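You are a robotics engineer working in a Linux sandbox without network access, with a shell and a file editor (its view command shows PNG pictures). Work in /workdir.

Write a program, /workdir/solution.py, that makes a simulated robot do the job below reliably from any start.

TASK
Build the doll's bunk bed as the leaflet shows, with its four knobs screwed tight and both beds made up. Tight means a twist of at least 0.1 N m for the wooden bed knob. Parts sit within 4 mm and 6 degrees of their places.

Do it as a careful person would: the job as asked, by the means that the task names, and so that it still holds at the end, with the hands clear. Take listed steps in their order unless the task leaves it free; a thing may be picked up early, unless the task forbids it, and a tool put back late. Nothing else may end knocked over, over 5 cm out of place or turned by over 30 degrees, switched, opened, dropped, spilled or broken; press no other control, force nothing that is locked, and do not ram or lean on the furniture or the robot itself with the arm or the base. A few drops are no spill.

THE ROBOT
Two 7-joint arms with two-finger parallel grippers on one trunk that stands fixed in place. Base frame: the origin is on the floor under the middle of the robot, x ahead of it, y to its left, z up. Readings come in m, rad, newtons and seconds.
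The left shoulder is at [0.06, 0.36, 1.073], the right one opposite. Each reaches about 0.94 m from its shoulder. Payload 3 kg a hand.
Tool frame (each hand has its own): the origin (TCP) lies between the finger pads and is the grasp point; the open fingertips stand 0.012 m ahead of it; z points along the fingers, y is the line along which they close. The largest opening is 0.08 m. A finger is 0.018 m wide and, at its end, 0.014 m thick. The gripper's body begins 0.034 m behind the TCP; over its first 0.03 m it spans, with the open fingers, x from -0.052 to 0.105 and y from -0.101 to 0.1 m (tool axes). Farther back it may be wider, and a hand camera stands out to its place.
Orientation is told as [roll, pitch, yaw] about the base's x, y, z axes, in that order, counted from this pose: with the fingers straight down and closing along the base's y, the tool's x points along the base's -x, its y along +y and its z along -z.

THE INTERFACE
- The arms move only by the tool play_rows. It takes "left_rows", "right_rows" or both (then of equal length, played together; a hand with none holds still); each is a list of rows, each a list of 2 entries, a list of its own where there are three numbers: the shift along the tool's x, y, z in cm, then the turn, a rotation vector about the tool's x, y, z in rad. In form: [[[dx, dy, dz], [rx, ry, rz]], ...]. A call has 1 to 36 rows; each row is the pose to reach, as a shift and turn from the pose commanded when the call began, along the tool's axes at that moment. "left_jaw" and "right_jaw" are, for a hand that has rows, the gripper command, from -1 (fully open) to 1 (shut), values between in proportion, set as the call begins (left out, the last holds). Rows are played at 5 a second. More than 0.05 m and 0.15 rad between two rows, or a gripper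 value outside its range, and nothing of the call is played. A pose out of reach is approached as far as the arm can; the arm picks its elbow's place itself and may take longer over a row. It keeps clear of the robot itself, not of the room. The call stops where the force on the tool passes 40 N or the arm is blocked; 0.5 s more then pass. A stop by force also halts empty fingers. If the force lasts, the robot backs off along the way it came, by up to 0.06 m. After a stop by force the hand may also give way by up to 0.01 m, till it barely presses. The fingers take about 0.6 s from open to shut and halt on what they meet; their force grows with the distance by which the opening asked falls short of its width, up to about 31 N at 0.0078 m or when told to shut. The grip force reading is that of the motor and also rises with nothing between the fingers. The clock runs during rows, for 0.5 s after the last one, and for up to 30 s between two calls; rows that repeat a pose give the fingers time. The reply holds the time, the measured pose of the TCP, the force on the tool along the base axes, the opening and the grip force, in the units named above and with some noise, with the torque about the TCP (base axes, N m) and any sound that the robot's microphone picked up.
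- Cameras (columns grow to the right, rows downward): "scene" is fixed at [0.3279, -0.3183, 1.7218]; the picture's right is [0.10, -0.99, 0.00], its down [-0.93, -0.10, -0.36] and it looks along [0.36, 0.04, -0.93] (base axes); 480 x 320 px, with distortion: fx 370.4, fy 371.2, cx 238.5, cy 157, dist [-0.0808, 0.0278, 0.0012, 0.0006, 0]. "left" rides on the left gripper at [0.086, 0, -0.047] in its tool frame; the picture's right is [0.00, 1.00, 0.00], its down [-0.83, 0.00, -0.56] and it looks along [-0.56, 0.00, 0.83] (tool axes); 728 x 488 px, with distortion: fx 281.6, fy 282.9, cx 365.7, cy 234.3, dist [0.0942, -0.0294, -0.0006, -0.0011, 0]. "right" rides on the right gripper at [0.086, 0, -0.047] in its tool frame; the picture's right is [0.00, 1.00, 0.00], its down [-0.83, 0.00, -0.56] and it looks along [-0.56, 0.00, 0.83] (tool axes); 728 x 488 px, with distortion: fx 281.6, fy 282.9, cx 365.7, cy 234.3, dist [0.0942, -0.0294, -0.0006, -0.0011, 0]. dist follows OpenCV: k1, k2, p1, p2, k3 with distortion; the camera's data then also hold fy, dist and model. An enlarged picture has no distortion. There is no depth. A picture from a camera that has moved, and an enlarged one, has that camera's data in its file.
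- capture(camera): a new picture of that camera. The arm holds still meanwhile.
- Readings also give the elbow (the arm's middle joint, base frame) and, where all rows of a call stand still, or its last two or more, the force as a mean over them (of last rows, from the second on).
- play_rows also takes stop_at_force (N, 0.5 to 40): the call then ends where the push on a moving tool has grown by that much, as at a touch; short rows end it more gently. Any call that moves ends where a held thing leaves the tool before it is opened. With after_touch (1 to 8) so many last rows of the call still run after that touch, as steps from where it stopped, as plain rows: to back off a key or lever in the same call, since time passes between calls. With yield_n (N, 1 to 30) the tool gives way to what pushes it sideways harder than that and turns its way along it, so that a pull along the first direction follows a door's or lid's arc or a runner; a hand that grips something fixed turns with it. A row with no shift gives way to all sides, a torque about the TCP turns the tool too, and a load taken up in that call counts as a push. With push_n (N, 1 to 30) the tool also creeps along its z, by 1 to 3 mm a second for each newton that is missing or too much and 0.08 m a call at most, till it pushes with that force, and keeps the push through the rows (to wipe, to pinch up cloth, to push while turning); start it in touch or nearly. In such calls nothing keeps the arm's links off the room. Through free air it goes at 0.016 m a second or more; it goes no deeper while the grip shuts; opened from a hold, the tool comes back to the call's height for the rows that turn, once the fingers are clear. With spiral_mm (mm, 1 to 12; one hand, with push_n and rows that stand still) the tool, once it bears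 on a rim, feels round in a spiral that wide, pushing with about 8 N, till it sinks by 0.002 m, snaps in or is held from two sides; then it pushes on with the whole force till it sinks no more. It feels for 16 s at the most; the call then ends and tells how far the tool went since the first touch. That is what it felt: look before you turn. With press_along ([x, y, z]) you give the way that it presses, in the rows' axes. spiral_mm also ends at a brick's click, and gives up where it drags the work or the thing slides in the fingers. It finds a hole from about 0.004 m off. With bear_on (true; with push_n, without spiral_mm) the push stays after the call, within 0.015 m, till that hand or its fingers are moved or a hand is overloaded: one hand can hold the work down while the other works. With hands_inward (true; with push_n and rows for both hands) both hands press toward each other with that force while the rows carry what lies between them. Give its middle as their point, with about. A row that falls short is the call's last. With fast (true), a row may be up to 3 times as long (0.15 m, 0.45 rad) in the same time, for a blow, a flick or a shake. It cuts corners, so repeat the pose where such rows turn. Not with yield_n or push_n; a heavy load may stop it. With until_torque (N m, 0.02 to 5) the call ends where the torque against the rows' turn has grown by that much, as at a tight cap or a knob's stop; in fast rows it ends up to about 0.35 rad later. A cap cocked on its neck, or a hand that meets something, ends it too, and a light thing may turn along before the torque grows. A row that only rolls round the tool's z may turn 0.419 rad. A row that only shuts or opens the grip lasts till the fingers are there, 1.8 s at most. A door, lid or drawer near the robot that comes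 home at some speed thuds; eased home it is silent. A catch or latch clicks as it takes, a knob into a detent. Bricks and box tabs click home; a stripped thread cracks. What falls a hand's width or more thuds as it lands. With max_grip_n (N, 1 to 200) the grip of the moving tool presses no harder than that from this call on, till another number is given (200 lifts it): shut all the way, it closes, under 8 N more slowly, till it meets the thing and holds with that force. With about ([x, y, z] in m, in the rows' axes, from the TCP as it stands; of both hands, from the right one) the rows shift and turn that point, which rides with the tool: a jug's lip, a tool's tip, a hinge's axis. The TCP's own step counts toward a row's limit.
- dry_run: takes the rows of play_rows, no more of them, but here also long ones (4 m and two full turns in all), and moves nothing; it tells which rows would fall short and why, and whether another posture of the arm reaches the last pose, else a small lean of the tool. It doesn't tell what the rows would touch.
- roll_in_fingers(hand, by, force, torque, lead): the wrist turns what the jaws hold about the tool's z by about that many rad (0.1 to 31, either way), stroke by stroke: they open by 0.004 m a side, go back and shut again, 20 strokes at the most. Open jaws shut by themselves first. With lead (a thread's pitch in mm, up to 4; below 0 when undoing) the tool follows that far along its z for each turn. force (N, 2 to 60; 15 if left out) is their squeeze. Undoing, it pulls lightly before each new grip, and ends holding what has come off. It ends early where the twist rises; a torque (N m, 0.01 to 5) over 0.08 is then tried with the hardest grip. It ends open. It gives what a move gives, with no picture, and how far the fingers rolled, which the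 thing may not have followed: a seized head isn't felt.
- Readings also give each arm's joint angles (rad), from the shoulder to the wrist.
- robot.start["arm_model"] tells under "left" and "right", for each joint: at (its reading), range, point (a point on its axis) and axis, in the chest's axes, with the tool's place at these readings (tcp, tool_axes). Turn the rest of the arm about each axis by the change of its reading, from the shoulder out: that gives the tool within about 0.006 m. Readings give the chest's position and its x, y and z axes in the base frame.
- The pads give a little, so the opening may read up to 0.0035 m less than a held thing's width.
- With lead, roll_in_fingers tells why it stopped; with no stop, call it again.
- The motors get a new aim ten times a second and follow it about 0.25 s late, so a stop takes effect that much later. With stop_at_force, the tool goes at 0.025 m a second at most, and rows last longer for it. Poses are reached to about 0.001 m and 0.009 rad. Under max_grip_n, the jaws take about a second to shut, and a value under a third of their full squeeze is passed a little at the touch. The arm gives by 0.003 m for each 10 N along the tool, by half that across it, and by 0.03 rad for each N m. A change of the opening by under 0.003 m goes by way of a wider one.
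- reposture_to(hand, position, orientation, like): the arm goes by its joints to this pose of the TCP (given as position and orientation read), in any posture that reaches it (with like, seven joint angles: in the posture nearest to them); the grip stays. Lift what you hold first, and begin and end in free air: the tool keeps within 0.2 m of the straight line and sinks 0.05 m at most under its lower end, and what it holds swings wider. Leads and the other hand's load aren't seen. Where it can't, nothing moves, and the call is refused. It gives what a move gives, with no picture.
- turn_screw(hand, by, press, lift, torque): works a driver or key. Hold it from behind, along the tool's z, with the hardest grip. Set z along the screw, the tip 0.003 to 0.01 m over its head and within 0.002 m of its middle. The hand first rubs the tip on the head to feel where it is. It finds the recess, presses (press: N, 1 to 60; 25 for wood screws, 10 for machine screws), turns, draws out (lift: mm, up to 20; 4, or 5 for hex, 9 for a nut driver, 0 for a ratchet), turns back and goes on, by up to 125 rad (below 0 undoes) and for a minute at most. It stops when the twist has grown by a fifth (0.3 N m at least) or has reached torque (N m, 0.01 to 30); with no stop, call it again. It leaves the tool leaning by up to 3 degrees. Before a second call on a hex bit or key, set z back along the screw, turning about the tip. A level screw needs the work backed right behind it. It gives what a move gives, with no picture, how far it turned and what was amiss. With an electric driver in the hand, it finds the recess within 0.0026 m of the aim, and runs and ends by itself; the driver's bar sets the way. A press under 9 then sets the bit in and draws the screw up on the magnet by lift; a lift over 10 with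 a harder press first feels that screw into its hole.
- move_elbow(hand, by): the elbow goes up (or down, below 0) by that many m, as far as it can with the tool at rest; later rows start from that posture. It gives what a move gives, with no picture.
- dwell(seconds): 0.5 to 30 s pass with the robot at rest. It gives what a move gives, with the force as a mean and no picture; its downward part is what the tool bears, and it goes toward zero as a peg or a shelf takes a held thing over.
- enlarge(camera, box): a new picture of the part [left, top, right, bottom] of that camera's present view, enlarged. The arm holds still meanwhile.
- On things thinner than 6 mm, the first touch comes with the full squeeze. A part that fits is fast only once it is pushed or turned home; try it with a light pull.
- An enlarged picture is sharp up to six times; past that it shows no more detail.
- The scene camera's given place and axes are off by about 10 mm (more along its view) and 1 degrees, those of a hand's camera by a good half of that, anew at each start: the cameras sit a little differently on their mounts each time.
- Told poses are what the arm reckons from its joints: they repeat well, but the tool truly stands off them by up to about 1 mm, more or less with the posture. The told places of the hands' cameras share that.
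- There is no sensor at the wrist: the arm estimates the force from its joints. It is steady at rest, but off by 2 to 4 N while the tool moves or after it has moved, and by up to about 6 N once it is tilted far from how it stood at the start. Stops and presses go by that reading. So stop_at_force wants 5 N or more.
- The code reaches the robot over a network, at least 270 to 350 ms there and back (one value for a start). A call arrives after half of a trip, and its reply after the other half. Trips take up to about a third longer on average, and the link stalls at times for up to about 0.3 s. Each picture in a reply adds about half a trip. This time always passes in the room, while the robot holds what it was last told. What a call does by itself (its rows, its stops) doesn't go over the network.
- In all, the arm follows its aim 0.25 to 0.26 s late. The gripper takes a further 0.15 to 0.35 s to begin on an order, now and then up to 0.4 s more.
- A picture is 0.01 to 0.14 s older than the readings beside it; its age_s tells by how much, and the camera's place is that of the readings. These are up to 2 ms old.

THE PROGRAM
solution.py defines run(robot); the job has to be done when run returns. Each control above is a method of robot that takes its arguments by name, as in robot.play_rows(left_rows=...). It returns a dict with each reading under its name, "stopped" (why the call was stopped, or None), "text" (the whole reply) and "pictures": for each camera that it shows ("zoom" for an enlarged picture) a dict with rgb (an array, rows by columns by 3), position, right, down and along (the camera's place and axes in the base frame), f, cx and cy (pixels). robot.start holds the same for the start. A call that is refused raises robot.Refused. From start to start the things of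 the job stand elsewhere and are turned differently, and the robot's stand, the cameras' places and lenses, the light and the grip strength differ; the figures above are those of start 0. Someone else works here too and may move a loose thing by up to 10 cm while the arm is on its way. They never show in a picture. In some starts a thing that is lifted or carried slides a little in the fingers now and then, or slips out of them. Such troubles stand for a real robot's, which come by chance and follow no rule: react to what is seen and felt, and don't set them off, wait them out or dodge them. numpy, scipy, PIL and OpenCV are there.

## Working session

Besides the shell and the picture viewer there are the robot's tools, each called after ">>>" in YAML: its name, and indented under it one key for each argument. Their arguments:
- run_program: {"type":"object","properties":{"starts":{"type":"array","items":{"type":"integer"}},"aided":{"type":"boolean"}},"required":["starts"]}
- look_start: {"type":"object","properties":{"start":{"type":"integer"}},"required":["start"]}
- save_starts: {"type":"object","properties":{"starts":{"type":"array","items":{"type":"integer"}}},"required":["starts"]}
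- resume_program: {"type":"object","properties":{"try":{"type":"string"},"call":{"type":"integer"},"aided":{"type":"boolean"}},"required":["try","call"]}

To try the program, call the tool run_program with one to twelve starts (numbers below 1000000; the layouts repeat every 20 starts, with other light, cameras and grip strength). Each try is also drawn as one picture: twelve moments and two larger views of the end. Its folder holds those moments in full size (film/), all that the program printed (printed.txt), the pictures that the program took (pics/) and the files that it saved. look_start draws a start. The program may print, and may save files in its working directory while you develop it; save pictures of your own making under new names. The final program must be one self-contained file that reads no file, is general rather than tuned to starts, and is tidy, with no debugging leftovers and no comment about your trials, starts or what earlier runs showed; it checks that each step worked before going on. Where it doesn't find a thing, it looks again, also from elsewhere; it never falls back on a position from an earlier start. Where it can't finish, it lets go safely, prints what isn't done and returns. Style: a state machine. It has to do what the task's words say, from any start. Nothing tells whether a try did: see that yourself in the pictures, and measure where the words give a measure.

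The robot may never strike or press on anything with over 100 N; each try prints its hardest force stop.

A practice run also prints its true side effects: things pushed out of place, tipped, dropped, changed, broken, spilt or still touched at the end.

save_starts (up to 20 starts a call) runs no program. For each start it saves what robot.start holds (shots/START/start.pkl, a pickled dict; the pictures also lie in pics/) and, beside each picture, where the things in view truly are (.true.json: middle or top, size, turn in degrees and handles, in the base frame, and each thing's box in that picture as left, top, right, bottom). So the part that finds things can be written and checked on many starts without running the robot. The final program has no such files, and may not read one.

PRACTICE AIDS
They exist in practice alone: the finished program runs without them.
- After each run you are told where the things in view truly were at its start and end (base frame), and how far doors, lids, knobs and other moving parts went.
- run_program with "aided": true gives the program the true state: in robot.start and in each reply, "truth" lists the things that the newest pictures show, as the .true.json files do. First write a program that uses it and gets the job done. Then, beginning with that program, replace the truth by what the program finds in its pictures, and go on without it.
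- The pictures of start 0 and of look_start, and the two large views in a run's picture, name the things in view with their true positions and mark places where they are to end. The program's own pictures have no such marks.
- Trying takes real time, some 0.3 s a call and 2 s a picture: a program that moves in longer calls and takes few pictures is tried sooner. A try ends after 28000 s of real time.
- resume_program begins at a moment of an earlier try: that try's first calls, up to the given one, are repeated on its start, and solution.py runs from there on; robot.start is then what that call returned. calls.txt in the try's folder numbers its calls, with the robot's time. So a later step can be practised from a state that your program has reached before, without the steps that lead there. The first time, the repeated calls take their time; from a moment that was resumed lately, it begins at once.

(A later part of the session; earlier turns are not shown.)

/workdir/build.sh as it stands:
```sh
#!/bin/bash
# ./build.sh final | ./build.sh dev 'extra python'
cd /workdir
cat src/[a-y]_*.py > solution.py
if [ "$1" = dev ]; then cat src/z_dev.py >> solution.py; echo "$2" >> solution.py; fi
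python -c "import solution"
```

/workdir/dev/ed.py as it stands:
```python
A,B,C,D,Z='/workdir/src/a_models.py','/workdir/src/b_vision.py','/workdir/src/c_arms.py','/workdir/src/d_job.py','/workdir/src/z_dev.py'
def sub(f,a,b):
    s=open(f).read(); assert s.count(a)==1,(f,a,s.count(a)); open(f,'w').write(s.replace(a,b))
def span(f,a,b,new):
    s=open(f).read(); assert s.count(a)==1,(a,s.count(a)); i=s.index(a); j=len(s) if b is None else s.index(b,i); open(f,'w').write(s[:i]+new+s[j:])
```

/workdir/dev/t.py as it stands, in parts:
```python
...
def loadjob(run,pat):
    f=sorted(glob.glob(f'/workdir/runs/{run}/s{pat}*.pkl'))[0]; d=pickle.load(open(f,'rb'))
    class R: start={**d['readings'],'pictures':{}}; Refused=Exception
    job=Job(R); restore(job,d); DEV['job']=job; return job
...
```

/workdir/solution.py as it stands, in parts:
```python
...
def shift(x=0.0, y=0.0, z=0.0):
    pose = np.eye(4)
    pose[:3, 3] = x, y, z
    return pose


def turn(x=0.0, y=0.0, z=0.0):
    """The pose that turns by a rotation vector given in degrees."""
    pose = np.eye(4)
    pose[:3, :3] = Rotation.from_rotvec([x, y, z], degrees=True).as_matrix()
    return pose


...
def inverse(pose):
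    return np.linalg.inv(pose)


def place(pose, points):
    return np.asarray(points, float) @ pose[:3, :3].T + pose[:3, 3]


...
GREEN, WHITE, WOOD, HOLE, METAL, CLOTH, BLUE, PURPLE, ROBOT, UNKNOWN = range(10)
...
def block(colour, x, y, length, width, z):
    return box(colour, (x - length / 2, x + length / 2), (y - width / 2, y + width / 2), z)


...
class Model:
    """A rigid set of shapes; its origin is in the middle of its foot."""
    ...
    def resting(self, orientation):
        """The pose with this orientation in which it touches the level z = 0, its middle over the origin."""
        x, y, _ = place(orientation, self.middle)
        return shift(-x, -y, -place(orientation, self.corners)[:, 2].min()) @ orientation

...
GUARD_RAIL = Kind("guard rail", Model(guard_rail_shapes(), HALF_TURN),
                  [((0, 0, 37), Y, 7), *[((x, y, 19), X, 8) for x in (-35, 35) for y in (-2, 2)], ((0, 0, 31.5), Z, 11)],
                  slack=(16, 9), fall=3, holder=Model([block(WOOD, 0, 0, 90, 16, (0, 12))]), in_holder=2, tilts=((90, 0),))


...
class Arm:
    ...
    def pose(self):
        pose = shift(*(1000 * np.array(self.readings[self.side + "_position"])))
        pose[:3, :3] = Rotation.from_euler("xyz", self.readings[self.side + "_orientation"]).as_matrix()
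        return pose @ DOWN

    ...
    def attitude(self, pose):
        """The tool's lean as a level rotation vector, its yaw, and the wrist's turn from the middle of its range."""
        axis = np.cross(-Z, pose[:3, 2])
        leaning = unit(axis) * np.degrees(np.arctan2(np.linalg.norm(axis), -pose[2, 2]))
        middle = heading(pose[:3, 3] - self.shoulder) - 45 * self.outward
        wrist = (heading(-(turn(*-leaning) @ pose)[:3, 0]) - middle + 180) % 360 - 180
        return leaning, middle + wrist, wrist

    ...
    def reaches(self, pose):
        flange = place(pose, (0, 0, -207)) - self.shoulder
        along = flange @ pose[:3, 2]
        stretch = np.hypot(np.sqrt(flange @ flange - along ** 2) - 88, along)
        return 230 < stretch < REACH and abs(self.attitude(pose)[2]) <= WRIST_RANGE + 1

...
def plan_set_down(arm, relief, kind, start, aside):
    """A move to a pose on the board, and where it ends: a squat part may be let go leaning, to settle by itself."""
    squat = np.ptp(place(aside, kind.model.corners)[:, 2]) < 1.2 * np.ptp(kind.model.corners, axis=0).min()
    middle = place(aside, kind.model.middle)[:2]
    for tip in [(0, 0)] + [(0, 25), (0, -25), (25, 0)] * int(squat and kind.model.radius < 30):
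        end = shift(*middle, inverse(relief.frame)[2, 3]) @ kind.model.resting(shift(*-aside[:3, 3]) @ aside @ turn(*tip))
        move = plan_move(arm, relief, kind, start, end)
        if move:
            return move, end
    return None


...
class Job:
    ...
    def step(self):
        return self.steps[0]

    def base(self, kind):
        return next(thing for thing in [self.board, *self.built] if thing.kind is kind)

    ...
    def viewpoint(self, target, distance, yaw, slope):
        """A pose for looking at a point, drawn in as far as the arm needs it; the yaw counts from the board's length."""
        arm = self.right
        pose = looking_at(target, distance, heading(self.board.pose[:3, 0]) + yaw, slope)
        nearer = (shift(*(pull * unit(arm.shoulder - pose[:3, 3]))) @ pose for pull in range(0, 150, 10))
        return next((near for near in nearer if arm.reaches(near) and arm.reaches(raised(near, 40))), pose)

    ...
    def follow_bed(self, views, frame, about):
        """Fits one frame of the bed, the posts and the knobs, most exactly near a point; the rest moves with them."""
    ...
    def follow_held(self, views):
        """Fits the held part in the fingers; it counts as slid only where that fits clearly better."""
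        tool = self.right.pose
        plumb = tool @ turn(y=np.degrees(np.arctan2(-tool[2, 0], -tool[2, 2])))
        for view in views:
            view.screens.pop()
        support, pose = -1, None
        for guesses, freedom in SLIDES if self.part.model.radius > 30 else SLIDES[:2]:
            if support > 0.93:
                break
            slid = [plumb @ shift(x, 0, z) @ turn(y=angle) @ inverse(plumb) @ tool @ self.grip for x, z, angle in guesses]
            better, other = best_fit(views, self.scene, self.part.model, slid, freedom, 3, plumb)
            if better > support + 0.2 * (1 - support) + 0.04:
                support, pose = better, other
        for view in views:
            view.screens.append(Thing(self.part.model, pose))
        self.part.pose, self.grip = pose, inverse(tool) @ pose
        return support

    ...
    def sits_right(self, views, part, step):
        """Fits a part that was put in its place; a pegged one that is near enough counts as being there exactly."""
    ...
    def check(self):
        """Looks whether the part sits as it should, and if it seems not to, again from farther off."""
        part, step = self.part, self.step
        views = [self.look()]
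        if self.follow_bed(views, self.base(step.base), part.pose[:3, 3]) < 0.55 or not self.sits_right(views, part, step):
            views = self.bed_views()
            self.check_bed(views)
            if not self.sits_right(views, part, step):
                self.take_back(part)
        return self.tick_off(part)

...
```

```bash
cd /workdir && cat src/b_vision.py
```

```text
# ---------------------------------------------------------------- colours

# log(red / green) and log(blue / green) of the board, white paint, bare wood and the two pillows
CHROMAS = np.array([(-0.35, -0.24), (0.04, -0.07), (0.22, -0.37), (-0.36, 0.40), (0.19, 0.21)], np.float32)
# how far each of those five speaks for each colour of a shape
SHOWS_AS = np.zeros((UNKNOWN + 1, 5), np.float32)
SHOWS_AS[[GREEN, WHITE, WOOD, BLUE, PURPLE], range(5)] = 1
SHOWS_AS[[BLUE, PURPLE], WHITE] = 0.3
SHOWS_AS[METAL] = 0.3, 1, 0.3, 0.3, 0.3
SHOWS_AS[CLOTH] = 0, 1, 0.4, 1, 0.7
SHOWS_AS[[HOLE, ROBOT, UNKNOWN]] = 1


def chroma(rgb):
    return np.log((rgb[..., ::2] + 3) / (rgb[..., 1:2] + 3))


def colour_odds(rgb):
    """For each pixel the likelihood of the five chromas; dark pixels are less certain."""
    spread = 0.09 ** 2 + (3.5 / (rgb.mean(-1, keepdims=True) + 3)) ** 2
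    odds = np.exp(-((chroma(rgb)[..., None, :] - CHROMAS) ** 2).sum(-1) / (2 * spread))
    return odds / (odds.sum(-1, keepdims=True) + 0.01)


def white_balance(rgb):
    """The gains that give the board its own colour, or None where too little of it shows."""
    pixels = rgb[::4, ::4].reshape(-1, 3)
    cast = chroma(pixels[pixels[:, 1] > 40]) - CHROMAS[GREEN]
    green = np.linalg.norm(cast, axis=1) < 0.18
    if green.sum() < 0.03 * len(pixels):
        return None
    red, blue = np.exp(-np.median(cast[green], axis=0))
    return np.array([red, 1, blue], np.float32)


# ---------------------------------------------------------------- pictures

class View:
    """A picture without distortion or colour cast, the camera's pose, and what of the robot stands in it."""

    def __init__(self, picture, correction=np.eye(4), gains=1.0, screens=()):
        rgb = np.ascontiguousarray(picture["rgb"])
        lens = np.array([[picture["f"], 0, picture["cx"]], [0, picture.get("fy", picture["f"]), picture["cy"]],
                         [0, 0, 1]], float)
        self.raw_lens = lens, np.array(picture.get("dist", np.zeros(5)), float)
        if "dist" in picture:
            lens = cv2.getOptimalNewCameraMatrix(*self.raw_lens, rgb.shape[1::-1], 0)[0]
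            rgb = cv2.undistort(rgb, *self.raw_lens, None, lens)
        self.focus, self.centre = lens.diagonal()[:2], lens[:2, 2]
        rgb = cv2.GaussianBlur(rgb.astype(np.float32), (0, 0), 0.7)
        own_gains = white_balance(rgb)
        self.gains = gains if own_gains is None else own_gains
        self.rgb = rgb * self.gains
        self.size = np.array(rgb.shape[1::-1])
        self.told = shift(*(1000 * np.array(picture["position"])))
        axes = np.column_stack([picture["right"], picture["down"], picture["along"]])
        self.told[:3, :3] = Rotation.from_matrix(axes).as_matrix()
        self.pose = self.told @ correction
        self.screens = list(screens)
        self._odds = None

    @property
    def odds(self):
        if self._odds is None:
            self._odds = colour_odds(self.rgb)
        return self._odds

    def project(self, points):
        """The pixels of points, and their depths."""
        local = place(inverse(self.pose), points)
        return local[..., :2] / np.maximum(local[..., 2:], 1e-3) * self.focus + self.centre, local[..., 2]

    def raw_pixels(self, points):
        """The pixels of points in the picture as it came."""
        rays = self.rays(self.project(points)[0].clip(0, self.size)) @ self.pose[:3, :3]
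        return cv2.projectPoints(rays, np.zeros(3), np.zeros(3), *self.raw_lens)[0].reshape(-1, 2)

    def rays(self, pixels):
        local = np.column_stack([(pixels - self.centre) / self.focus, np.ones(len(pixels))])
        return unit(local @ self.pose[:3, :3].T)

    def holds(self, pixels, margin=3):
        return ((pixels > margin) & (pixels < self.size - 1 - margin)).all(-1)

    def first_hits(self, pixels, things):
        """What the pixels should show: the distance, the thing's number (-1 for none) and the colour."""
        eye, rays = self.pose[:3, 3], self.rays(pixels)
        distance = np.full(len(rays), np.inf)
        owner, colour = np.full(len(rays), -1), np.full(len(rays), UNKNOWN)
        for number, thing in enumerate([*things, *self.screens]):
            towards = place(thing.pose, thing.model.middle) - eye
            near = np.flatnonzero(np.linalg.norm(np.cross(rays, towards), axis=1) < thing.model.radius)
            if len(near):
                reach, shape = thing.model.cast(place(inverse(thing.pose), eye), rays[near] @ thing.pose[:3, :3])
                first = reach < distance[near]
                near = near[first]
                distance[near], owner[near], colour[near] = reach[first], number, thing.model.colours[shape[first]]
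        return distance, owner, colour

    def surprise(self, things, colours):
        """At half size: how much better each of these colours explains a pixel than the things, or failing those its
        wider surroundings, do; and the distance to the things."""
        odds = self.odds[::2, ::2]
        pixels = 2.0 * np.indices(odds.shape[:2])[::-1].reshape(2, -1).T
        distance, _, due = (values.reshape(odds.shape[:2]) for values in self.first_hits(pixels, things))
        around = cv2.medianBlur(self.rgb[::2, ::2].clip(0, 255).astype(np.uint8), 25).astype(np.float32)
        around = cv2.dilate(colour_odds(around), np.ones((21, 21)))
        usual = (odds * np.where((due == UNKNOWN)[..., None], around, SHOWS_AS[due])).sum(-1)
        usual[due == CLOTH] /= 2
        return (np.log((odds @ SHOWS_AS[colours].T + 0.1) / (usual[..., None] + 0.1)),
                np.minimum(distance, 9999).astype(np.float32))

    def free_of(self, things):
        """A mask of the pixels that none of these things, nor the robot, covers."""
        mask = np.ones(self.size[::-1], np.float32)
        for thing in [*things, *self.screens]:
            for shape in thing.model.shapes:
                pixels, depth = self.project(place(thing.pose, shape.corners))
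                if depth.min() > 1:
                    cv2.fillConvexPoly(mask, cv2.convexHull(pixels.clip(-2e4, 2e4).astype(np.int32)), 0)
        return mask


def resample(image, pixels):
    return cv2.remap(image, pixels.clip(-9, 9999).astype(np.float32), None, cv2.INTER_LINEAR)


# ---------------------------------------------------------------- fitting a model to the edges in a picture

def outline(view, scene, things, spacing=5.0):
    """Points on the borders of things that should show as a change of colour.

    Returns the points, their outward normals in the picture, and the colours inside and outside.
    """
    samples = []
    for thing in things:
        for shape in thing.model.shapes:
            corners = place(thing.pose, shape.corners)
            pixels, depth = view.project(corners)
            if depth.min() < 15:
                continue
            start = cv2.convexHull(pixels.astype(np.float32), returnPoints=False).ravel()
            end = np.roll(start, -1)
            lengths = np.linalg.norm(pixels[end] - pixels[start], axis=1)
            along = np.arange(spacing / 2, lengths.sum(), spacing)
            side = np.searchsorted(np.cumsum(lengths), along)
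            a, b = start[side], end[side]
            share = 1 - (np.cumsum(lengths)[side] - along) / lengths[side]
            share = share / depth[b] / ((1 - share) / depth[a] + share / depth[b])
            normals = unit(pixels[b] - pixels[a])[:, ::-1] * (1, -1)
            samples.append(np.column_stack([corners[a] + share[:, None] * (corners[b] - corners[a]), normals,
                                            np.tile((shape.colour, scene.index(thing)), (len(a), 1))]))
    samples = np.vstack(samples) if samples else np.zeros((0, 7))
    samples = samples[view.holds(view.project(samples[:, :3])[0], 5)]
    points, normals, (colour, owner) = samples[:, :3], samples[:, 3:5], samples[:, 5:].T.astype(int)
    pixels = view.project(points)[0]
    _, inner_owner, inner = view.first_hits(pixels - 1.2 * normals, scene)
    outer, beyond = (view.first_hits(pixels + k * normals, scene)[2] for k in (1.2, 3.5))
    keep = (inner_owner == owner) & (inner == colour) & (outer == beyond) & ~np.isin(outer, (ROBOT, HOLE))
    keep &= outer != colour
    return points[keep], normals[keep], inner[keep], outer[keep]


def match_edges(view, points, normals, inner, outer, reach):
    """Seeks the likeliest edge within reach of each outline point.

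    Returns its offset in pixels, the trust in it, and whether the colours at the point speak against an edge there.
    """
    pixels, depth = view.project(points)
    spread = np.clip(reach * view.focus[0] / depth, 1.5, 24)[:, None]
    steps = np.arange(-int(2 * spread.max()) - 5, int(2 * spread.max()) + 6)
    line = pixels[:, None] + steps[None, :, None] * normals[:, None]
    sideways = normals[:, None, ::-1] * (1.5, -1.5)
    rgb = sum(resample(view.rgb, line + k * sideways) for k in (-1, 0, 1)) / 3
    odds = colour_odds(rgb)
    like_inner, like_outer = (np.einsum("nsk,nk->ns", odds, SHOWS_AS[c]) for c in (inner, outer))
    like_outer = np.where((outer == UNKNOWN)[:, None], 1 - 0.6 * like_inner, like_outer)
    light = rgb.mean(-1)

    def at(values, offset):
        return values[:, 4 + offset:len(steps) - 4 + offset]

    def side(values, sign):
        return (at(values, 2 * sign) + at(values, 3 * sign)) / 2

    before, jump, after = (np.linalg.norm(at(rgb, k + 1) - at(rgb, k - 1), axis=-1) for k in (-1, 0, 1))
    agrees = np.where((inner == HOLE)[:, None], side(light, -1) < 0.85 * side(light, 1), side(like_inner, -1))
    trust = agrees * side(like_outer, 1) * jump / (jump + 3 + 0.04 * at(light, 0))
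    denied = np.minimum(agrees, side(like_outer, 1))[:, len(steps) // 2 - 4] < 0.1
    trust *= (jump >= before) & (jump > after) & at(view.holds(line), 0)
    best = (trust * np.exp(-0.5 * (steps[4:-4] / spread) ** 2)).argmax(1)
    before, jump, after, trust = (v[np.arange(len(best)), best] for v in (before, jump, after, trust))
    offset = steps[4:-4][best] + np.clip((after - before) / (2 * (2 * jump - before - after) + 1e-6), -0.5, 0.5)
    return offset, trust, denied


ON_A_LEVEL = (20, 20, 0, 0, 0, 10)


def fit(views, scene, things, freedom=ON_A_LEVEL, reach=3.0, pivot=None):
    """Moves things, as one body, onto their edges in the views.

    freedom is how far they may be off, along and about the pivot's axes (mm and degrees; by default the base's
    axes at the first thing). Returns the share of the expected outline that was found, a half if none is in view.
    """
    scene = scene + [thing for thing in things if thing not in scene]
    pivot = shift(*things[0].pose[:3, 3]) if pivot is None else pivot
    held_at = [inverse(pivot) @ thing.pose for thing in things]
    freedom, step, support = np.array(freedom, float), np.zeros(6), 0.5
    for reach in np.geomspace(reach, 0.4, 5):
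        moved, rows = pivot @ nudge(step), []
        for view in views:
            points, normals, inner, outer = outline(view, scene, things)
            if len(points) < 5:
                continue
            offset, trust, denied = match_edges(view, points, normals, inner, outer, reach)
            pixels, depth = view.project(points)
            across = np.column_stack([normals, -(normals * (pixels - view.centre) / view.focus).sum(1)])
            pixel_size = depth / view.focus[0] / np.linalg.norm(across, axis=1)
            across = unit(across) @ view.pose[:3, :3].T
            lever = np.radians(np.cross(points - moved[:3, 3], across))
            rows.append(np.column_stack([across @ pivot[:3, :3], lever @ pivot[:3, :3], offset * pixel_size,
                                         trust, np.hypot(0.5 * pixel_size, 0.2), denied]))
        if not rows:
            break
        rows = np.vstack(rows)
        slopes, (gap, trust, noise, denied) = rows[:, :6] * freedom, rows[:, 6:].T
        change = np.zeros(6)
        for tolerance in np.geomspace(reach, reach / 4, 4):
            weight = trust / (3 * noise) ** 2 / (1 + ((gap - slopes @ change) / (tolerance + noise)) ** 2) ** 2
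            change = np.linalg.solve(slopes.T @ (weight[:, None] * slopes) + np.eye(6),
                                     slopes.T @ (weight * gap) - step / np.maximum(freedom, 1e-9))
        step = step + change * freedom
        found = (trust > 0.2) & (np.abs(gap - slopes @ change) < 3 * noise)
        support = (np.where(found, 1, 0.6 * (1 - denied)).sum() + 2) / (len(gap) + 4)
        for thing, local in zip(things, held_at):
            thing.pose = pivot @ nudge(step) @ local
    return support


def best_fit(views, scene, model, guesses, *options):
    """The best of the fits of a model from several first guesses, as (support, pose)."""
    things = [Thing(model, guess) for guess in guesses]
    supports = [fit(views, scene, [thing], *options) for thing in things]
    return max(supports), things[np.argmax(supports)].pose


def colours_on(views, scene, thing, points):
    """The colours that points of a thing show in those views in which they are not hidden, and the colours due."""
    scene = [thing] + [other for other in scene if other is not thing]
    points, shown, due = place(thing.pose, points), [], []
    for view in views:
        pixels = view.project(points)[0]
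        distance, owner, colour = view.first_hits(pixels, scene)
        seen = view.holds(pixels) & (owner == 0) & (distance > np.linalg.norm(points - view.pose[:3, 3], axis=1) - 1.5)
        shown.append(resample(view.rgb, pixels[None])[0, seen])
        due.append(colour[seen])
    return np.vstack(shown), np.concatenate(due)


def likeness(views, scene, thing):
    """How far a thing shows the colours that it should, from 0 to 1."""
    shown, due = colours_on(views, scene, thing, thing.model.points[::7])
    return (colour_odds(shown) * SHOWS_AS[due]).sum() / (len(due) + 10)


# ---------------------------------------------------------------- searching for a model

CELL = 2.0
FRINGE = 60


class Plan:
    """The views as seen from above, level by level, over a rectangle about a level pose."""

    def __init__(self, views, pose, half_size, known=()):
        self.views, self.pose = views, pose
        cells = [int(half / CELL) + FRINGE for half in half_size]
        self.grid = np.stack(np.meshgrid(*(CELL * np.arange(-n, n + 1) for n in cells)), -1)
        self.masks = [view.free_of(known) for view in views]
        self.layers = {}

    def layer(self, height, colour, absent):
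        """How well the views agree that this colour is, or that it is not, at each place of a level."""
        key = height, colour
        if key not in self.layers:
            points = place(self.pose, np.dstack([self.grid, np.full(self.grid.shape[:2], height)]))
            likes, seen = [], []
            for view, mask in zip(self.views, self.masks):
                pixels = view.project(points)[0]
                seen.append(resample(mask, pixels))
                likes.append(resample(view.odds @ SHOWS_AS[colour], pixels))
            likes, seen = np.array(likes), np.array(seen)
            present = ((likes * seen).sum(0) + 0.004) / (seen.sum(0) + 0.01)
            self.layers[key] = present, np.maximum((1 - likes) * seen, 0.5 * (1 - seen)).max(0)
        return self.layers[key][absent]


def template(model, rest):
    """Groups of points that should, and that should not, show a colour where the model rests like this."""
    def from_above(points):
        origins = place(inverse(rest), np.column_stack([points[:, :2], np.full(len(points), 500)]))
        distance, shape = model.cast(origins, np.tile(-rest[2, :3], (len(points), 1)))
        return 500 - distance, np.where(np.isfinite(distance), model.colours[shape], UNKNOWN)

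    def few(points, count):
        return points[np.random.default_rng(0).permutation(len(points))[:count]]

    groups = []
    for colour in sorted(set(model.colours) - {HOLE, METAL}):
        inside = [s.surface(4.0) + 1.5 * unit(s.corners.mean(0) - s.surface(4.0)) for s in model.shapes
                  if s.colour == colour]
        inside = few(place(rest, np.vstack(inside)), 4000)
        inside = inside[np.unique(np.round(inside / 4), axis=0, return_index=True)[1]]
        inside = inside[from_above(inside)[1] == colour]
        if len(inside) < 20:
            continue
        groups.append((few(inside, 70), colour, False))
        around = inside + 7 * np.column_stack([unit(np.random.default_rng(1).normal(size=(len(inside), 2))),
                                               np.zeros(len(inside))])
        beside = [from_above(around + (x, y, 0))[1] != colour for x in (-2, 2) for y in (-2, 2)]
        groups.append((few(around[np.all(beside, axis=0)], 50), colour, True))
    return groups


def search(plan, model, rest=np.eye(4), headings=(0, 360), count=4):
    """The best few poses of a model on the plan, as (score, pose)."""
    groups = template(model, rest)
    extent = max(np.linalg.norm(points[:, :2], axis=1).max() for points, _, _ in groups)
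    grid = plan.grid[FRINGE:-FRINGE, FRINGE:-FRINGE]
    rows, columns = grid.shape[:2]
    best, best_heading = np.zeros((rows, columns), np.float32), np.zeros((rows, columns))
    for angle in np.arange(*headings, np.degrees(4.0 / extent)):
        score = np.ones((rows, columns), np.float32)
        for points, colour, absent in groups:
            total = np.zeros((rows, columns), np.float32)
            for x, y, z in place(turn(z=angle), points):
                i, j = FRINGE + round(y / CELL), FRINGE + round(x / CELL)
                total += plan.layer(5 * round(z / 5), colour, absent)[i:i + rows, j:j + columns]
            score *= total / len(points)
        best_heading[score > best] = angle
        best = np.maximum(best, score)
    found = []
    for _ in range(count):
        i, j = np.unravel_index(best.argmax(), best.shape)
        found.append((float(best[i, j]) ** (2 / len(groups)),
                      plan.pose @ shift(*grid[i, j]) @ turn(z=best_heading[i, j]) @ rest))
        cv2.circle(best, (int(j), int(i)), int(np.clip(extent, 14, 24) / CELL), 0, -1)
    return found


def best_match(views, scene, model, plan, rest=np.eye(4), headings=(0, 360), freedom=ON_A_LEVEL):
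    """The pose on the plan at which both colours and edges fit a model best, as (quality, support, pose)."""
    matches = []
    for score, pose in search(plan, model, rest, headings):
        thing = Thing(model, pose)
        support = fit(views, scene, [thing], freedom, reach=4)
        matches.append((score * support, support, thing.pose))
    return max(matches, key=lambda match: match[0])


VOXEL = 3.0


class Traces:
    """Voxel by voxel, how far the views speak for the colours of a part that the known things do not explain."""

    LOW, HIGH = np.array([-470, -210, -12]), np.array([470, 260, 200])

    def __init__(self, views, scene, pose, model):
        self.pose, self.model, self.random = pose, model, np.random.default_rng(0)
        colours = model.colours[model.distance(model.points).argmin(1)]
        some = self.random.permutation(np.flatnonzero(~np.isin(colours, (HOLE, METAL))))[:120]
        self.points = model.points[some] - model.middle
        self.arms = np.sqrt((self.points ** 2).sum(1, keepdims=True) - self.points ** 2).max(0)
        colours, self.channels = np.unique(colours[some], return_inverse=True)
        self.main = np.bincount(self.channels).argmax()
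        halo = self.random.choice(model.points, 600) + 7 * unit(self.random.normal(size=(600, 3)))
        self.halo = halo[model.distance(halo).min(1) > 3.5][:80] - model.middle
        self.grid = np.stack(np.meshgrid(*map(np.arange, self.LOW, self.HIGH, [VOXEL] * 3), indexing="ij"), -1)
        voxels = place(pose, self.grid).reshape(len(self.grid), -1, 3)
        evidence, hidden = 0, True
        for view in views:
            surprise, distance = view.surprise(scene, colours)
            pixels = view.project(voxels)[0] / 2
            seen = resample(distance, pixels) > np.linalg.norm(voxels - view.pose[:3, 3], axis=-1) - VOXEL / 2
            evidence = evidence + np.atleast_3d(resample(surprise, pixels)) * seen[..., None] / len(views)
            hidden = hidden & ~seen
        self.evidence = (evidence - hidden[..., None]).reshape(*self.grid.shape[:3], -1)

    def values(self, poses, points, channels):
        cells = (points @ poses[..., :3, :3].swapaxes(-1, -2) + poses[..., None, :3, 3] - self.LOW) / VOXEL + 0.5
        cells = cells.astype(int).clip(0, np.array(self.grid.shape[:3]) - 1)
        return self.evidence[cells[..., 0], cells[..., 1], cells[..., 2], channels]

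    def scores(self, poses, every=1):
        """How well the part would fill the traces, with its middle at these poses on the grid."""
        on = self.values(poses, self.points[::every], self.channels[::every])
        return on.mean(-1) - 0.7 * np.maximum(self.values(poses, self.halo[::every], self.main), 0).mean(-1)

    def score(self, pose):
        return self.scores(inverse(self.pose) @ pose @ shift(*self.model.middle))

    def search(self, rests, count=10, tries=80000, climbers=300):
        """The best few poses: the part is tossed on the traces at random, and the best throws are improved."""
        random, weights = self.random, np.maximum(self.evidence[..., self.main], 1e-3).ravel().astype(float) ** 2
        spots = self.grid.reshape(-1, 3)[random.choice(len(weights), tries, p=weights / weights.sum())]
        poses = (nudge(np.column_stack([spots, np.outer(random.uniform(0, 360, tries), Z)]))
                 @ nudge(random.normal(0, (0, 0, 0, 20, 20, 0), (tries, 6))) @ random.choice(rests, tries))
        on_spot = random.choice(self.points[self.channels == self.main], tries)
        poses[:, :3, 3] = spots - np.einsum("nij,nj->ni", poses[:, :3, :3], on_spot)
        poses = poses[self.scores(poses, 3).argsort()[-climbers:]]
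        for spread in np.geomspace(10, 1, 24):
            steps = random.normal(0, spread, (climbers, 16, 6)) * random.integers(0, 2, (climbers, 16, 6))
            steps[:, 0] = 0
            poses = poses[:, None] @ nudge(steps * (1, 1, 1, *np.degrees(1 / self.arms)))
            poses = poses[np.arange(climbers), self.scores(poses).argmax(1)]
        found, corners = [], self.model.corners
        for pose in self.pose @ poses[np.argsort(-self.scores(poses))] @ shift(*-self.model.middle):
            if len(found) < count and all(np.abs(place(pose @ twin, corners) - place(other, corners)).max() > 8
                                          for other in found for twin in self.model.twins):
                found.append(pose)
        return found


def find_lying(views, scene, kind, plan):
    """The pose of a part that lies on the board or, failing that, in any way on or beside things; or None."""
    level = []
    for rest in kind.rests:
        quality, support, pose = best_match(views, scene, kind.model, plan, rest, kind.headings(rest))
        bonus = 0.05 if rest[2, 2] > 0.99 else 0        # in doubt, it stands the right way up
        level.append((quality + 2 * bonus, support + bonus, pose))
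        if quality > 0.7 and support > 0.9:
            break
    quality, support, pose = max(level, key=lambda match: match[0])
    if quality > 0.55 and support > 0.85:
        return pose
    traces = Traces(views, scene, plan.pose, kind.model)

    def judged(guess):
        part = Thing(kind.model, guess)
        return rated(fit(views, scene, [part], (10, 10, 6, 12, 12, 12), reach=5), part)

    def rated(support, part):
        return (support - 0.5) * likeness(views, scene, part) * (traces.score(part.pose) > 0.15), part.pose

    matches = [judged(guess) for guess in traces.search([np.eye(4), *kind.rests])]
    middle = max(matches, key=lambda match: match[0])[1] @ shift(*kind.model.middle)
    matches += [judged(middle @ turn(*axis * angle) @ shift(*-kind.model.middle))
                for axis, size in zip(np.eye(3), traces.arms) for angle in np.degrees([-4, 4] / size)]
    quality, pose = max(*matches, rated(support + 0.03, Thing(kind.model, pose)), key=lambda match: match[0])
    return settled(kind, pose, plan.pose[2, 3]) if quality > 0.24 else None


def settled(kind, pose, level):
    """The pose in which a part lies on a level, if that is hardly different; otherwise the pose as it is."""
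    model = kind.model
    for rest, twin in itertools.product(kind.rests, model.twins):
        lying = shift(*place(pose, model.middle)[:2], level) @ model.resting(
            towards_z((pose @ twin)[:3, :3] @ rest[2, :3]) @ shift(*-pose[:3, 3]) @ pose)
        if np.abs(place(lying, model.corners) - place(pose, model.corners)).max() < 4.5:
            return lying
    return pose


def patterning(views, scene, mattress):
    """Above 0 where the top of a mattress shows its pattern, below 0 where it shows plain."""
    points = mattress.model.points
    colours = chroma(colours_on(views, scene, mattress, points[points[:, 2] > points[:, 2].max() - 0.1])[0])
    if not len(colours):
        return 0
    return (np.linalg.norm(colours - np.median(colours, axis=0), axis=1) > 0.15).sum() - 0.07 * len(colours)


def search_board(views):
    """The rough pose of the green board, its x along its length and its y away from the robot; and a score."""
    cell = 15.0
    grid = np.stack(np.meshgrid(np.arange(0, 1300, cell), np.arange(-1000, 1000, cell)), -1)
    offsets = np.stack(np.meshgrid(*[np.arange(-35, 36) * cell] * 2), -1)
    kernels = []
    for angle in range(-90, 90, 5):
        beyond = (np.abs(offsets @ turn(z=angle)[:2, :2]) - BOARD_HALF).max(-1)
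        kernels.append((angle, (beyond < 0).astype(np.float32), ((beyond > 15) & (beyond < 100)).astype(np.float32)))
    best = (-np.inf, None)
    for height in range(500, 1000, 15):
        points = np.dstack([grid, np.full(grid.shape[:2], height)])
        green, seen = 0, 0
        for view in views:
            pixels = view.project(points)[0]
            green = green + resample(view.odds[..., GREEN] * (view.rgb[..., 1] > 25), pixels)
            seen = seen + view.holds(pixels).astype(np.float32)
        for angle, inside, around in kernels:
            score = (cv2.filter2D(green - 0.1 * seen, -1, inside, borderType=cv2.BORDER_CONSTANT)
                     - 2 * cv2.filter2D(green, -1, around, borderType=cv2.BORDER_CONSTANT)) / inside.sum()
            i, j = np.unravel_index(score.argmax(), score.shape)
            if score[i, j] > best[0]:
                best = score[i, j], shift(*grid[i, j], height) @ turn(z=angle)
    score, pose = best
    return score, pose if pose[:2, 1] @ pose[:2, 3] > 0 else pose @ turn(z=180)


def calibrate(sightings, frame_pose):
    """The camera's true place on its mount, and the pose of the lower frame that it saw.

    Each sighting is a view and the pose that the frame seemed to have in it.
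    """
    marks = np.array([(x, y, z) for x, y in CORNERS for z in (20, 40)], float)
    seen = [place(inverse(view.pose) @ pose, marks) for view, pose in sightings]

    def unpack(x):
        return nudge(x[:6]), frame_pose @ shift(*x[6:9]) @ turn(z=x[9])

    def misfit(x):
        correction, pose = unpack(x)
        errors = [x[:6] / (8, 8, 8, 0.8, 0.8, 0.8) / 4]
        for (view, _), there in zip(sightings, seen):
            here = place(inverse(view.told @ correction) @ pose, marks)
            errors.append(200 * (unit(here) - unit(there)).ravel())
        return np.concatenate(errors)

    result = least_squares(misfit, np.zeros(10), loss="soft_l1")
    return *unpack(result.x), np.sqrt(np.mean(result.fun[6:] ** 2))
```

```bash
cd /workdir && cat dev/t.py; cat > /tmp/r.py <<'EOF'
exec(open('/workdir/dev/t.py').read())
job=loadjob('026_start79','215_seat')
mid=place(job.built[0].pose,(0,0,30))
for veer in (0,15,-15):
    for yaw,slope in ((150, 60), (90, 75), (10, 56)):
        p=job.viewpoint(mid,245,yaw+veer,slope); print(veer,yaw,job.right.reaches(p),round(job.right.attitude(p)[2]))
    for x in (-230,0,190):
        p=job.viewpoint(place(job.board.pose,(x,40,0)),390,90+veer,72); print(veer,'ov',x,job.right.reaches(p))
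EOF
python /tmp/r.py; ./build.sh final; awk 'length>120{print FILENAME":"FNR": "length}' src/[a-d]*.py; python -m pyflakes solution.py 2>&1 | head
```

```text
import sys,pickle,glob,importlib,os,time
import numpy as np, cv2
os.chdir('/tmp')
for f in sorted(glob.glob('/workdir/src/[a-z]_*.py')): exec(compile(open(f).read(),f,'exec'))
os.chdir('/workdir')
fit=_fit
np.set_printoptions(precision=2,suppress=True,linewidth=200)
ST0=pickle.load(open('/workdir/shots/0/start.pkl','rb'))
def loadjob(run,pat):
    f=sorted(glob.glob(f'/workdir/runs/{run}/s{pat}*.pkl'))[0]; d=pickle.load(open(f,'rb'))
    class R: start={**d['readings'],'pictures':{}}; Refused=Exception
    job=Job(R); restore(job,d); DEV['job']=job; return job
def loadview(run,n,job):
    d=pickle.load(open(f'/workdir/runs/{run}/v{n:03d}.pkl','rb')); p=dict(d['pic']); p['rgb']=cv2.imdecode(p['rgb'],1)
    v=View(p,job.right.correction,job.right.gains,[Thing(Model(finger_shapes(d['opening'])),d['tool'])]); v.n=n; v.tool=d['tool']; v.truth=d['truth']; v.opening=d['opening']
    if job.grip is not None: v.screens.append(Thing(job.part.model,d['tool']@job.grip))
    return v
def draw(v,scene,things,reach=0.4):
    im=np.ascontiguousarray(v.rgb.clip(0,255).astype(np.uint8))
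    scene=scene+[t for t in things if t not in scene]
    o=outline(v,scene,things)
    if len(o[0]):
        off,tr,den=match_edges(v,*o,reach); px=v.project(o[0])[0]
        for p,n,d,t,x in zip(px,o[1],off,tr,den):
            c=(0,255,0) if t>0.2 and abs(d)<1.5 else (255,0,0) if x else (255,255,0)
            cv2.circle(im,tuple(np.round(p*16).astype(int)),12,c,-1,cv2.LINE_AA,4)
    return im[::-1,::-1,::-1]
def sheet(ims,cols=2,name='m1',size=(728,488)):
    ims=[cv2.resize(np.ascontiguousarray(i),size) for i in ims]
    while len(ims)%cols: ims.append(ims[0]*0)
    cv2.imwrite(f'/workdir/pics/{name}.png',np.vstack([np.hstack(ims[i:i+cols]) for i in range(0,len(ims),cols)]))
0 150 True 49
0 90 True -15
0 10 True -98
0 ov -230 True
0 ov 0 True
0 ov 190 True
15 150 True 64
15 90 True 0
15 10 True -82
15 ov -230 True
15 ov 0 True
15 ov 190 True
-15 150 True 34
-15 90 True -29
-15 10 True -114
-15 ov -230 True
-15 ov 0 True
-15 ov 190 True
src/a_models.py:286: 121
src/a_models.py:287: 123
src/c_arms.py:317: 122
src/d_job.py:98: 121
src/d_job.py:260: 122
src/d_job.py:529: 123
python3.13: No module named pyflakes
```

```bash
cd /workdir && cat > /tmp/e.py <<'EOF'
exec(open('/workdir/dev/ed.py').read())
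sub(A,'''                  [((0, 0, 37), Y, 7), *[((x, y, 19), X, 8) for x in (-35, 35) for y in (-2, 2)], ((0, 0, 31.5), Z, 11)],
                  slack=(16, 9), fall=3, holder=Model([block(WOOD, 0, 0, 90, 16, (0, 12))]), in_holder=2, tilts=((90, 0),))
''','''                  [((0, 0, 37), Y, 7)] + [((x, y, 19), X, 8) for x in (-35, 35) for y in (-2, 2)]
                  + [((0, 0, 31.5), Z, 11)],
                  slack=(16, 9), fall=3, holder=Model([block(WOOD, 0, 0, 90, 16, (0, 12))]), in_holder=2,
                  tilts=((90, 0),))
''')
sub(C,'''        end = shift(*middle, inverse(relief.frame)[2, 3]) @ kind.model.resting(shift(*-aside[:3, 3]) @ aside @ turn(*tip))
''','''        leaning = kind.model.resting(shift(*-aside[:3, 3]) @ aside @ turn(*tip))
        end = shift(*middle, inverse(relief.frame)[2, 3]) @ leaning
''')
sub(D,'''"""A pose for looking at a point, drawn in as far as the arm needs it; the yaw counts from the board's length."""''','''"""A pose for looking at a point, drawn in as far as the arm needs; the yaw counts from the board's length."""''')
sub(D,'''        for view in views:
            view.screens.pop()
''','''        held = inverse(plumb) @ tool @ self.grip
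        for view in views:
            view.screens.pop()
''')
sub(D,"@ turn(y=angle) @ inverse(plumb) @ tool @ self.grip for x","@ turn(y=angle) @ held for x")
sub(D,'''        if self.follow_bed(views, self.base(step.base), part.pose[:3, 3]) < 0.55 or not self.sits_right(views, part, step):
''','''        bed_shows = self.follow_bed(views, self.base(step.base), part.pose[:3, 3]) >= 0.55
        if not (bed_shows and self.sits_right(views, part, step)):
''')
EOF
python /tmp/e.py; ./build.sh final; awk 'length>120{print FILENAME":"FNR": "length}' src/[a-d]*.py; cat > dev/unused.py <<'EOF'
import ast,collections
src=open('/workdir/solution.py').read(); t=ast.parse(src)
defs=[];uses=collections.Counter()
for n in ast.walk(t):
    if isinstance(n,(ast.FunctionDef,ast.ClassDef)): defs.append(n.name)
    elif isinstance(n,ast.Name): 
        if isinstance(n.ctx,ast.Store): defs.append(n.id)
        else: uses[n.id]+=1
    elif isinstance(n,ast.Attribute):
        if isinstance(n.ctx,ast.Store): defs.append(n.attr)
        else: uses[n.attr]+=1
    elif isinstance(n,ast.arg): defs.append(n.arg)
    elif isinstance(n,ast.alias): defs.append(n.asname or n.name)
print(sorted({d for d in defs if not uses[d]}))
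EOF
python dev/unused.py; wc solution.py; cat dev/mock.py 2>/dev/null | head -30; ls
```

```text
['_', '__init__']
 1883 10821 92132 solution.py
exec(open('/workdir/dev/t.py').read())
class Mock:
    class Refused(Exception): pass
    def __init__(s,job): s.job=job; s.r=job.right.readings; s.n=0; s.width=21.3
    def setpose(s,side,p):
        s.r[side+'_position']=list(p[:3,3]/1000); s.r[side+'_orientation']=list(Rotation.from_matrix((p@inverse(DOWN))[:3,:3]).as_euler('xyz'))
    def play_rows(s,**k):
        side='left' if 'left_rows' in k else 'right'; arm=getattr(s.job,side); rows=k[side+'_rows']; assert 1<=len(rows)<=36,len(rows)
        prev=np.eye(4)
        for i,(d,r) in enumerate(rows):
            p=shift(*(10*np.array(d)))@turn(*np.degrees(r)); st=inverse(prev)@p; rv=np.radians(rotation_vector(st)); dist=np.linalg.norm(st[:3,3])
            lim=0.419 if np.linalg.norm(rv[:2])<1e-3 and dist<0.2 else 0.15
            if dist>50 or np.linalg.norm(rv)>lim: print('   !!! ROW',i,dist,rv)
            prev=p
        stopped=None; end=arm.pose@prev
        if k.get('stop_at_force')==6.0: stopped='force'; end=raised(end,6)
        s.setpose(side,end)
        if side+'_jaw' in k:
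            w=(1-k[side+'_jaw'])*40; s.r[side+'_gripper_width']=(s.width if w==0 and len(rows)<2 else w)/1000; s.r[side+'_finger_force']=20. if w==0 else 0
        return {**s.r,'stopped':stopped,'text':''}
    def roll_in_fingers(s,**k): return {**s.r,'stopped':'the twist rose to the torque','text':''}
if __name__=='__main__':
    job=loadjob('019_start26','222_tighten'); m=Mock(job); job.left.robot=job.right.robot=m
    job.look=lambda:None; job.follow_bed=lambda *a:1
    print(job.tighten_knobs()); LOG.close(); print(''.join(l[:120]+'\n' for l in open('/tmp/log.txt').read().split('\n')[:42]))
build.sh
dev
lg.sh
log.txt
mont.py
pics
runs
shots
solution.py
src
src_019
src_020
src_022
src_023
src_025
src_026
start0
tab.py
truth.pkl
```

```bash
cd /workdir && rm -rf src_030 && cp -r src src_030 && grep -n "pickle\|open(\|DEV\|truth" solution.py
```

```text
(no output)
```

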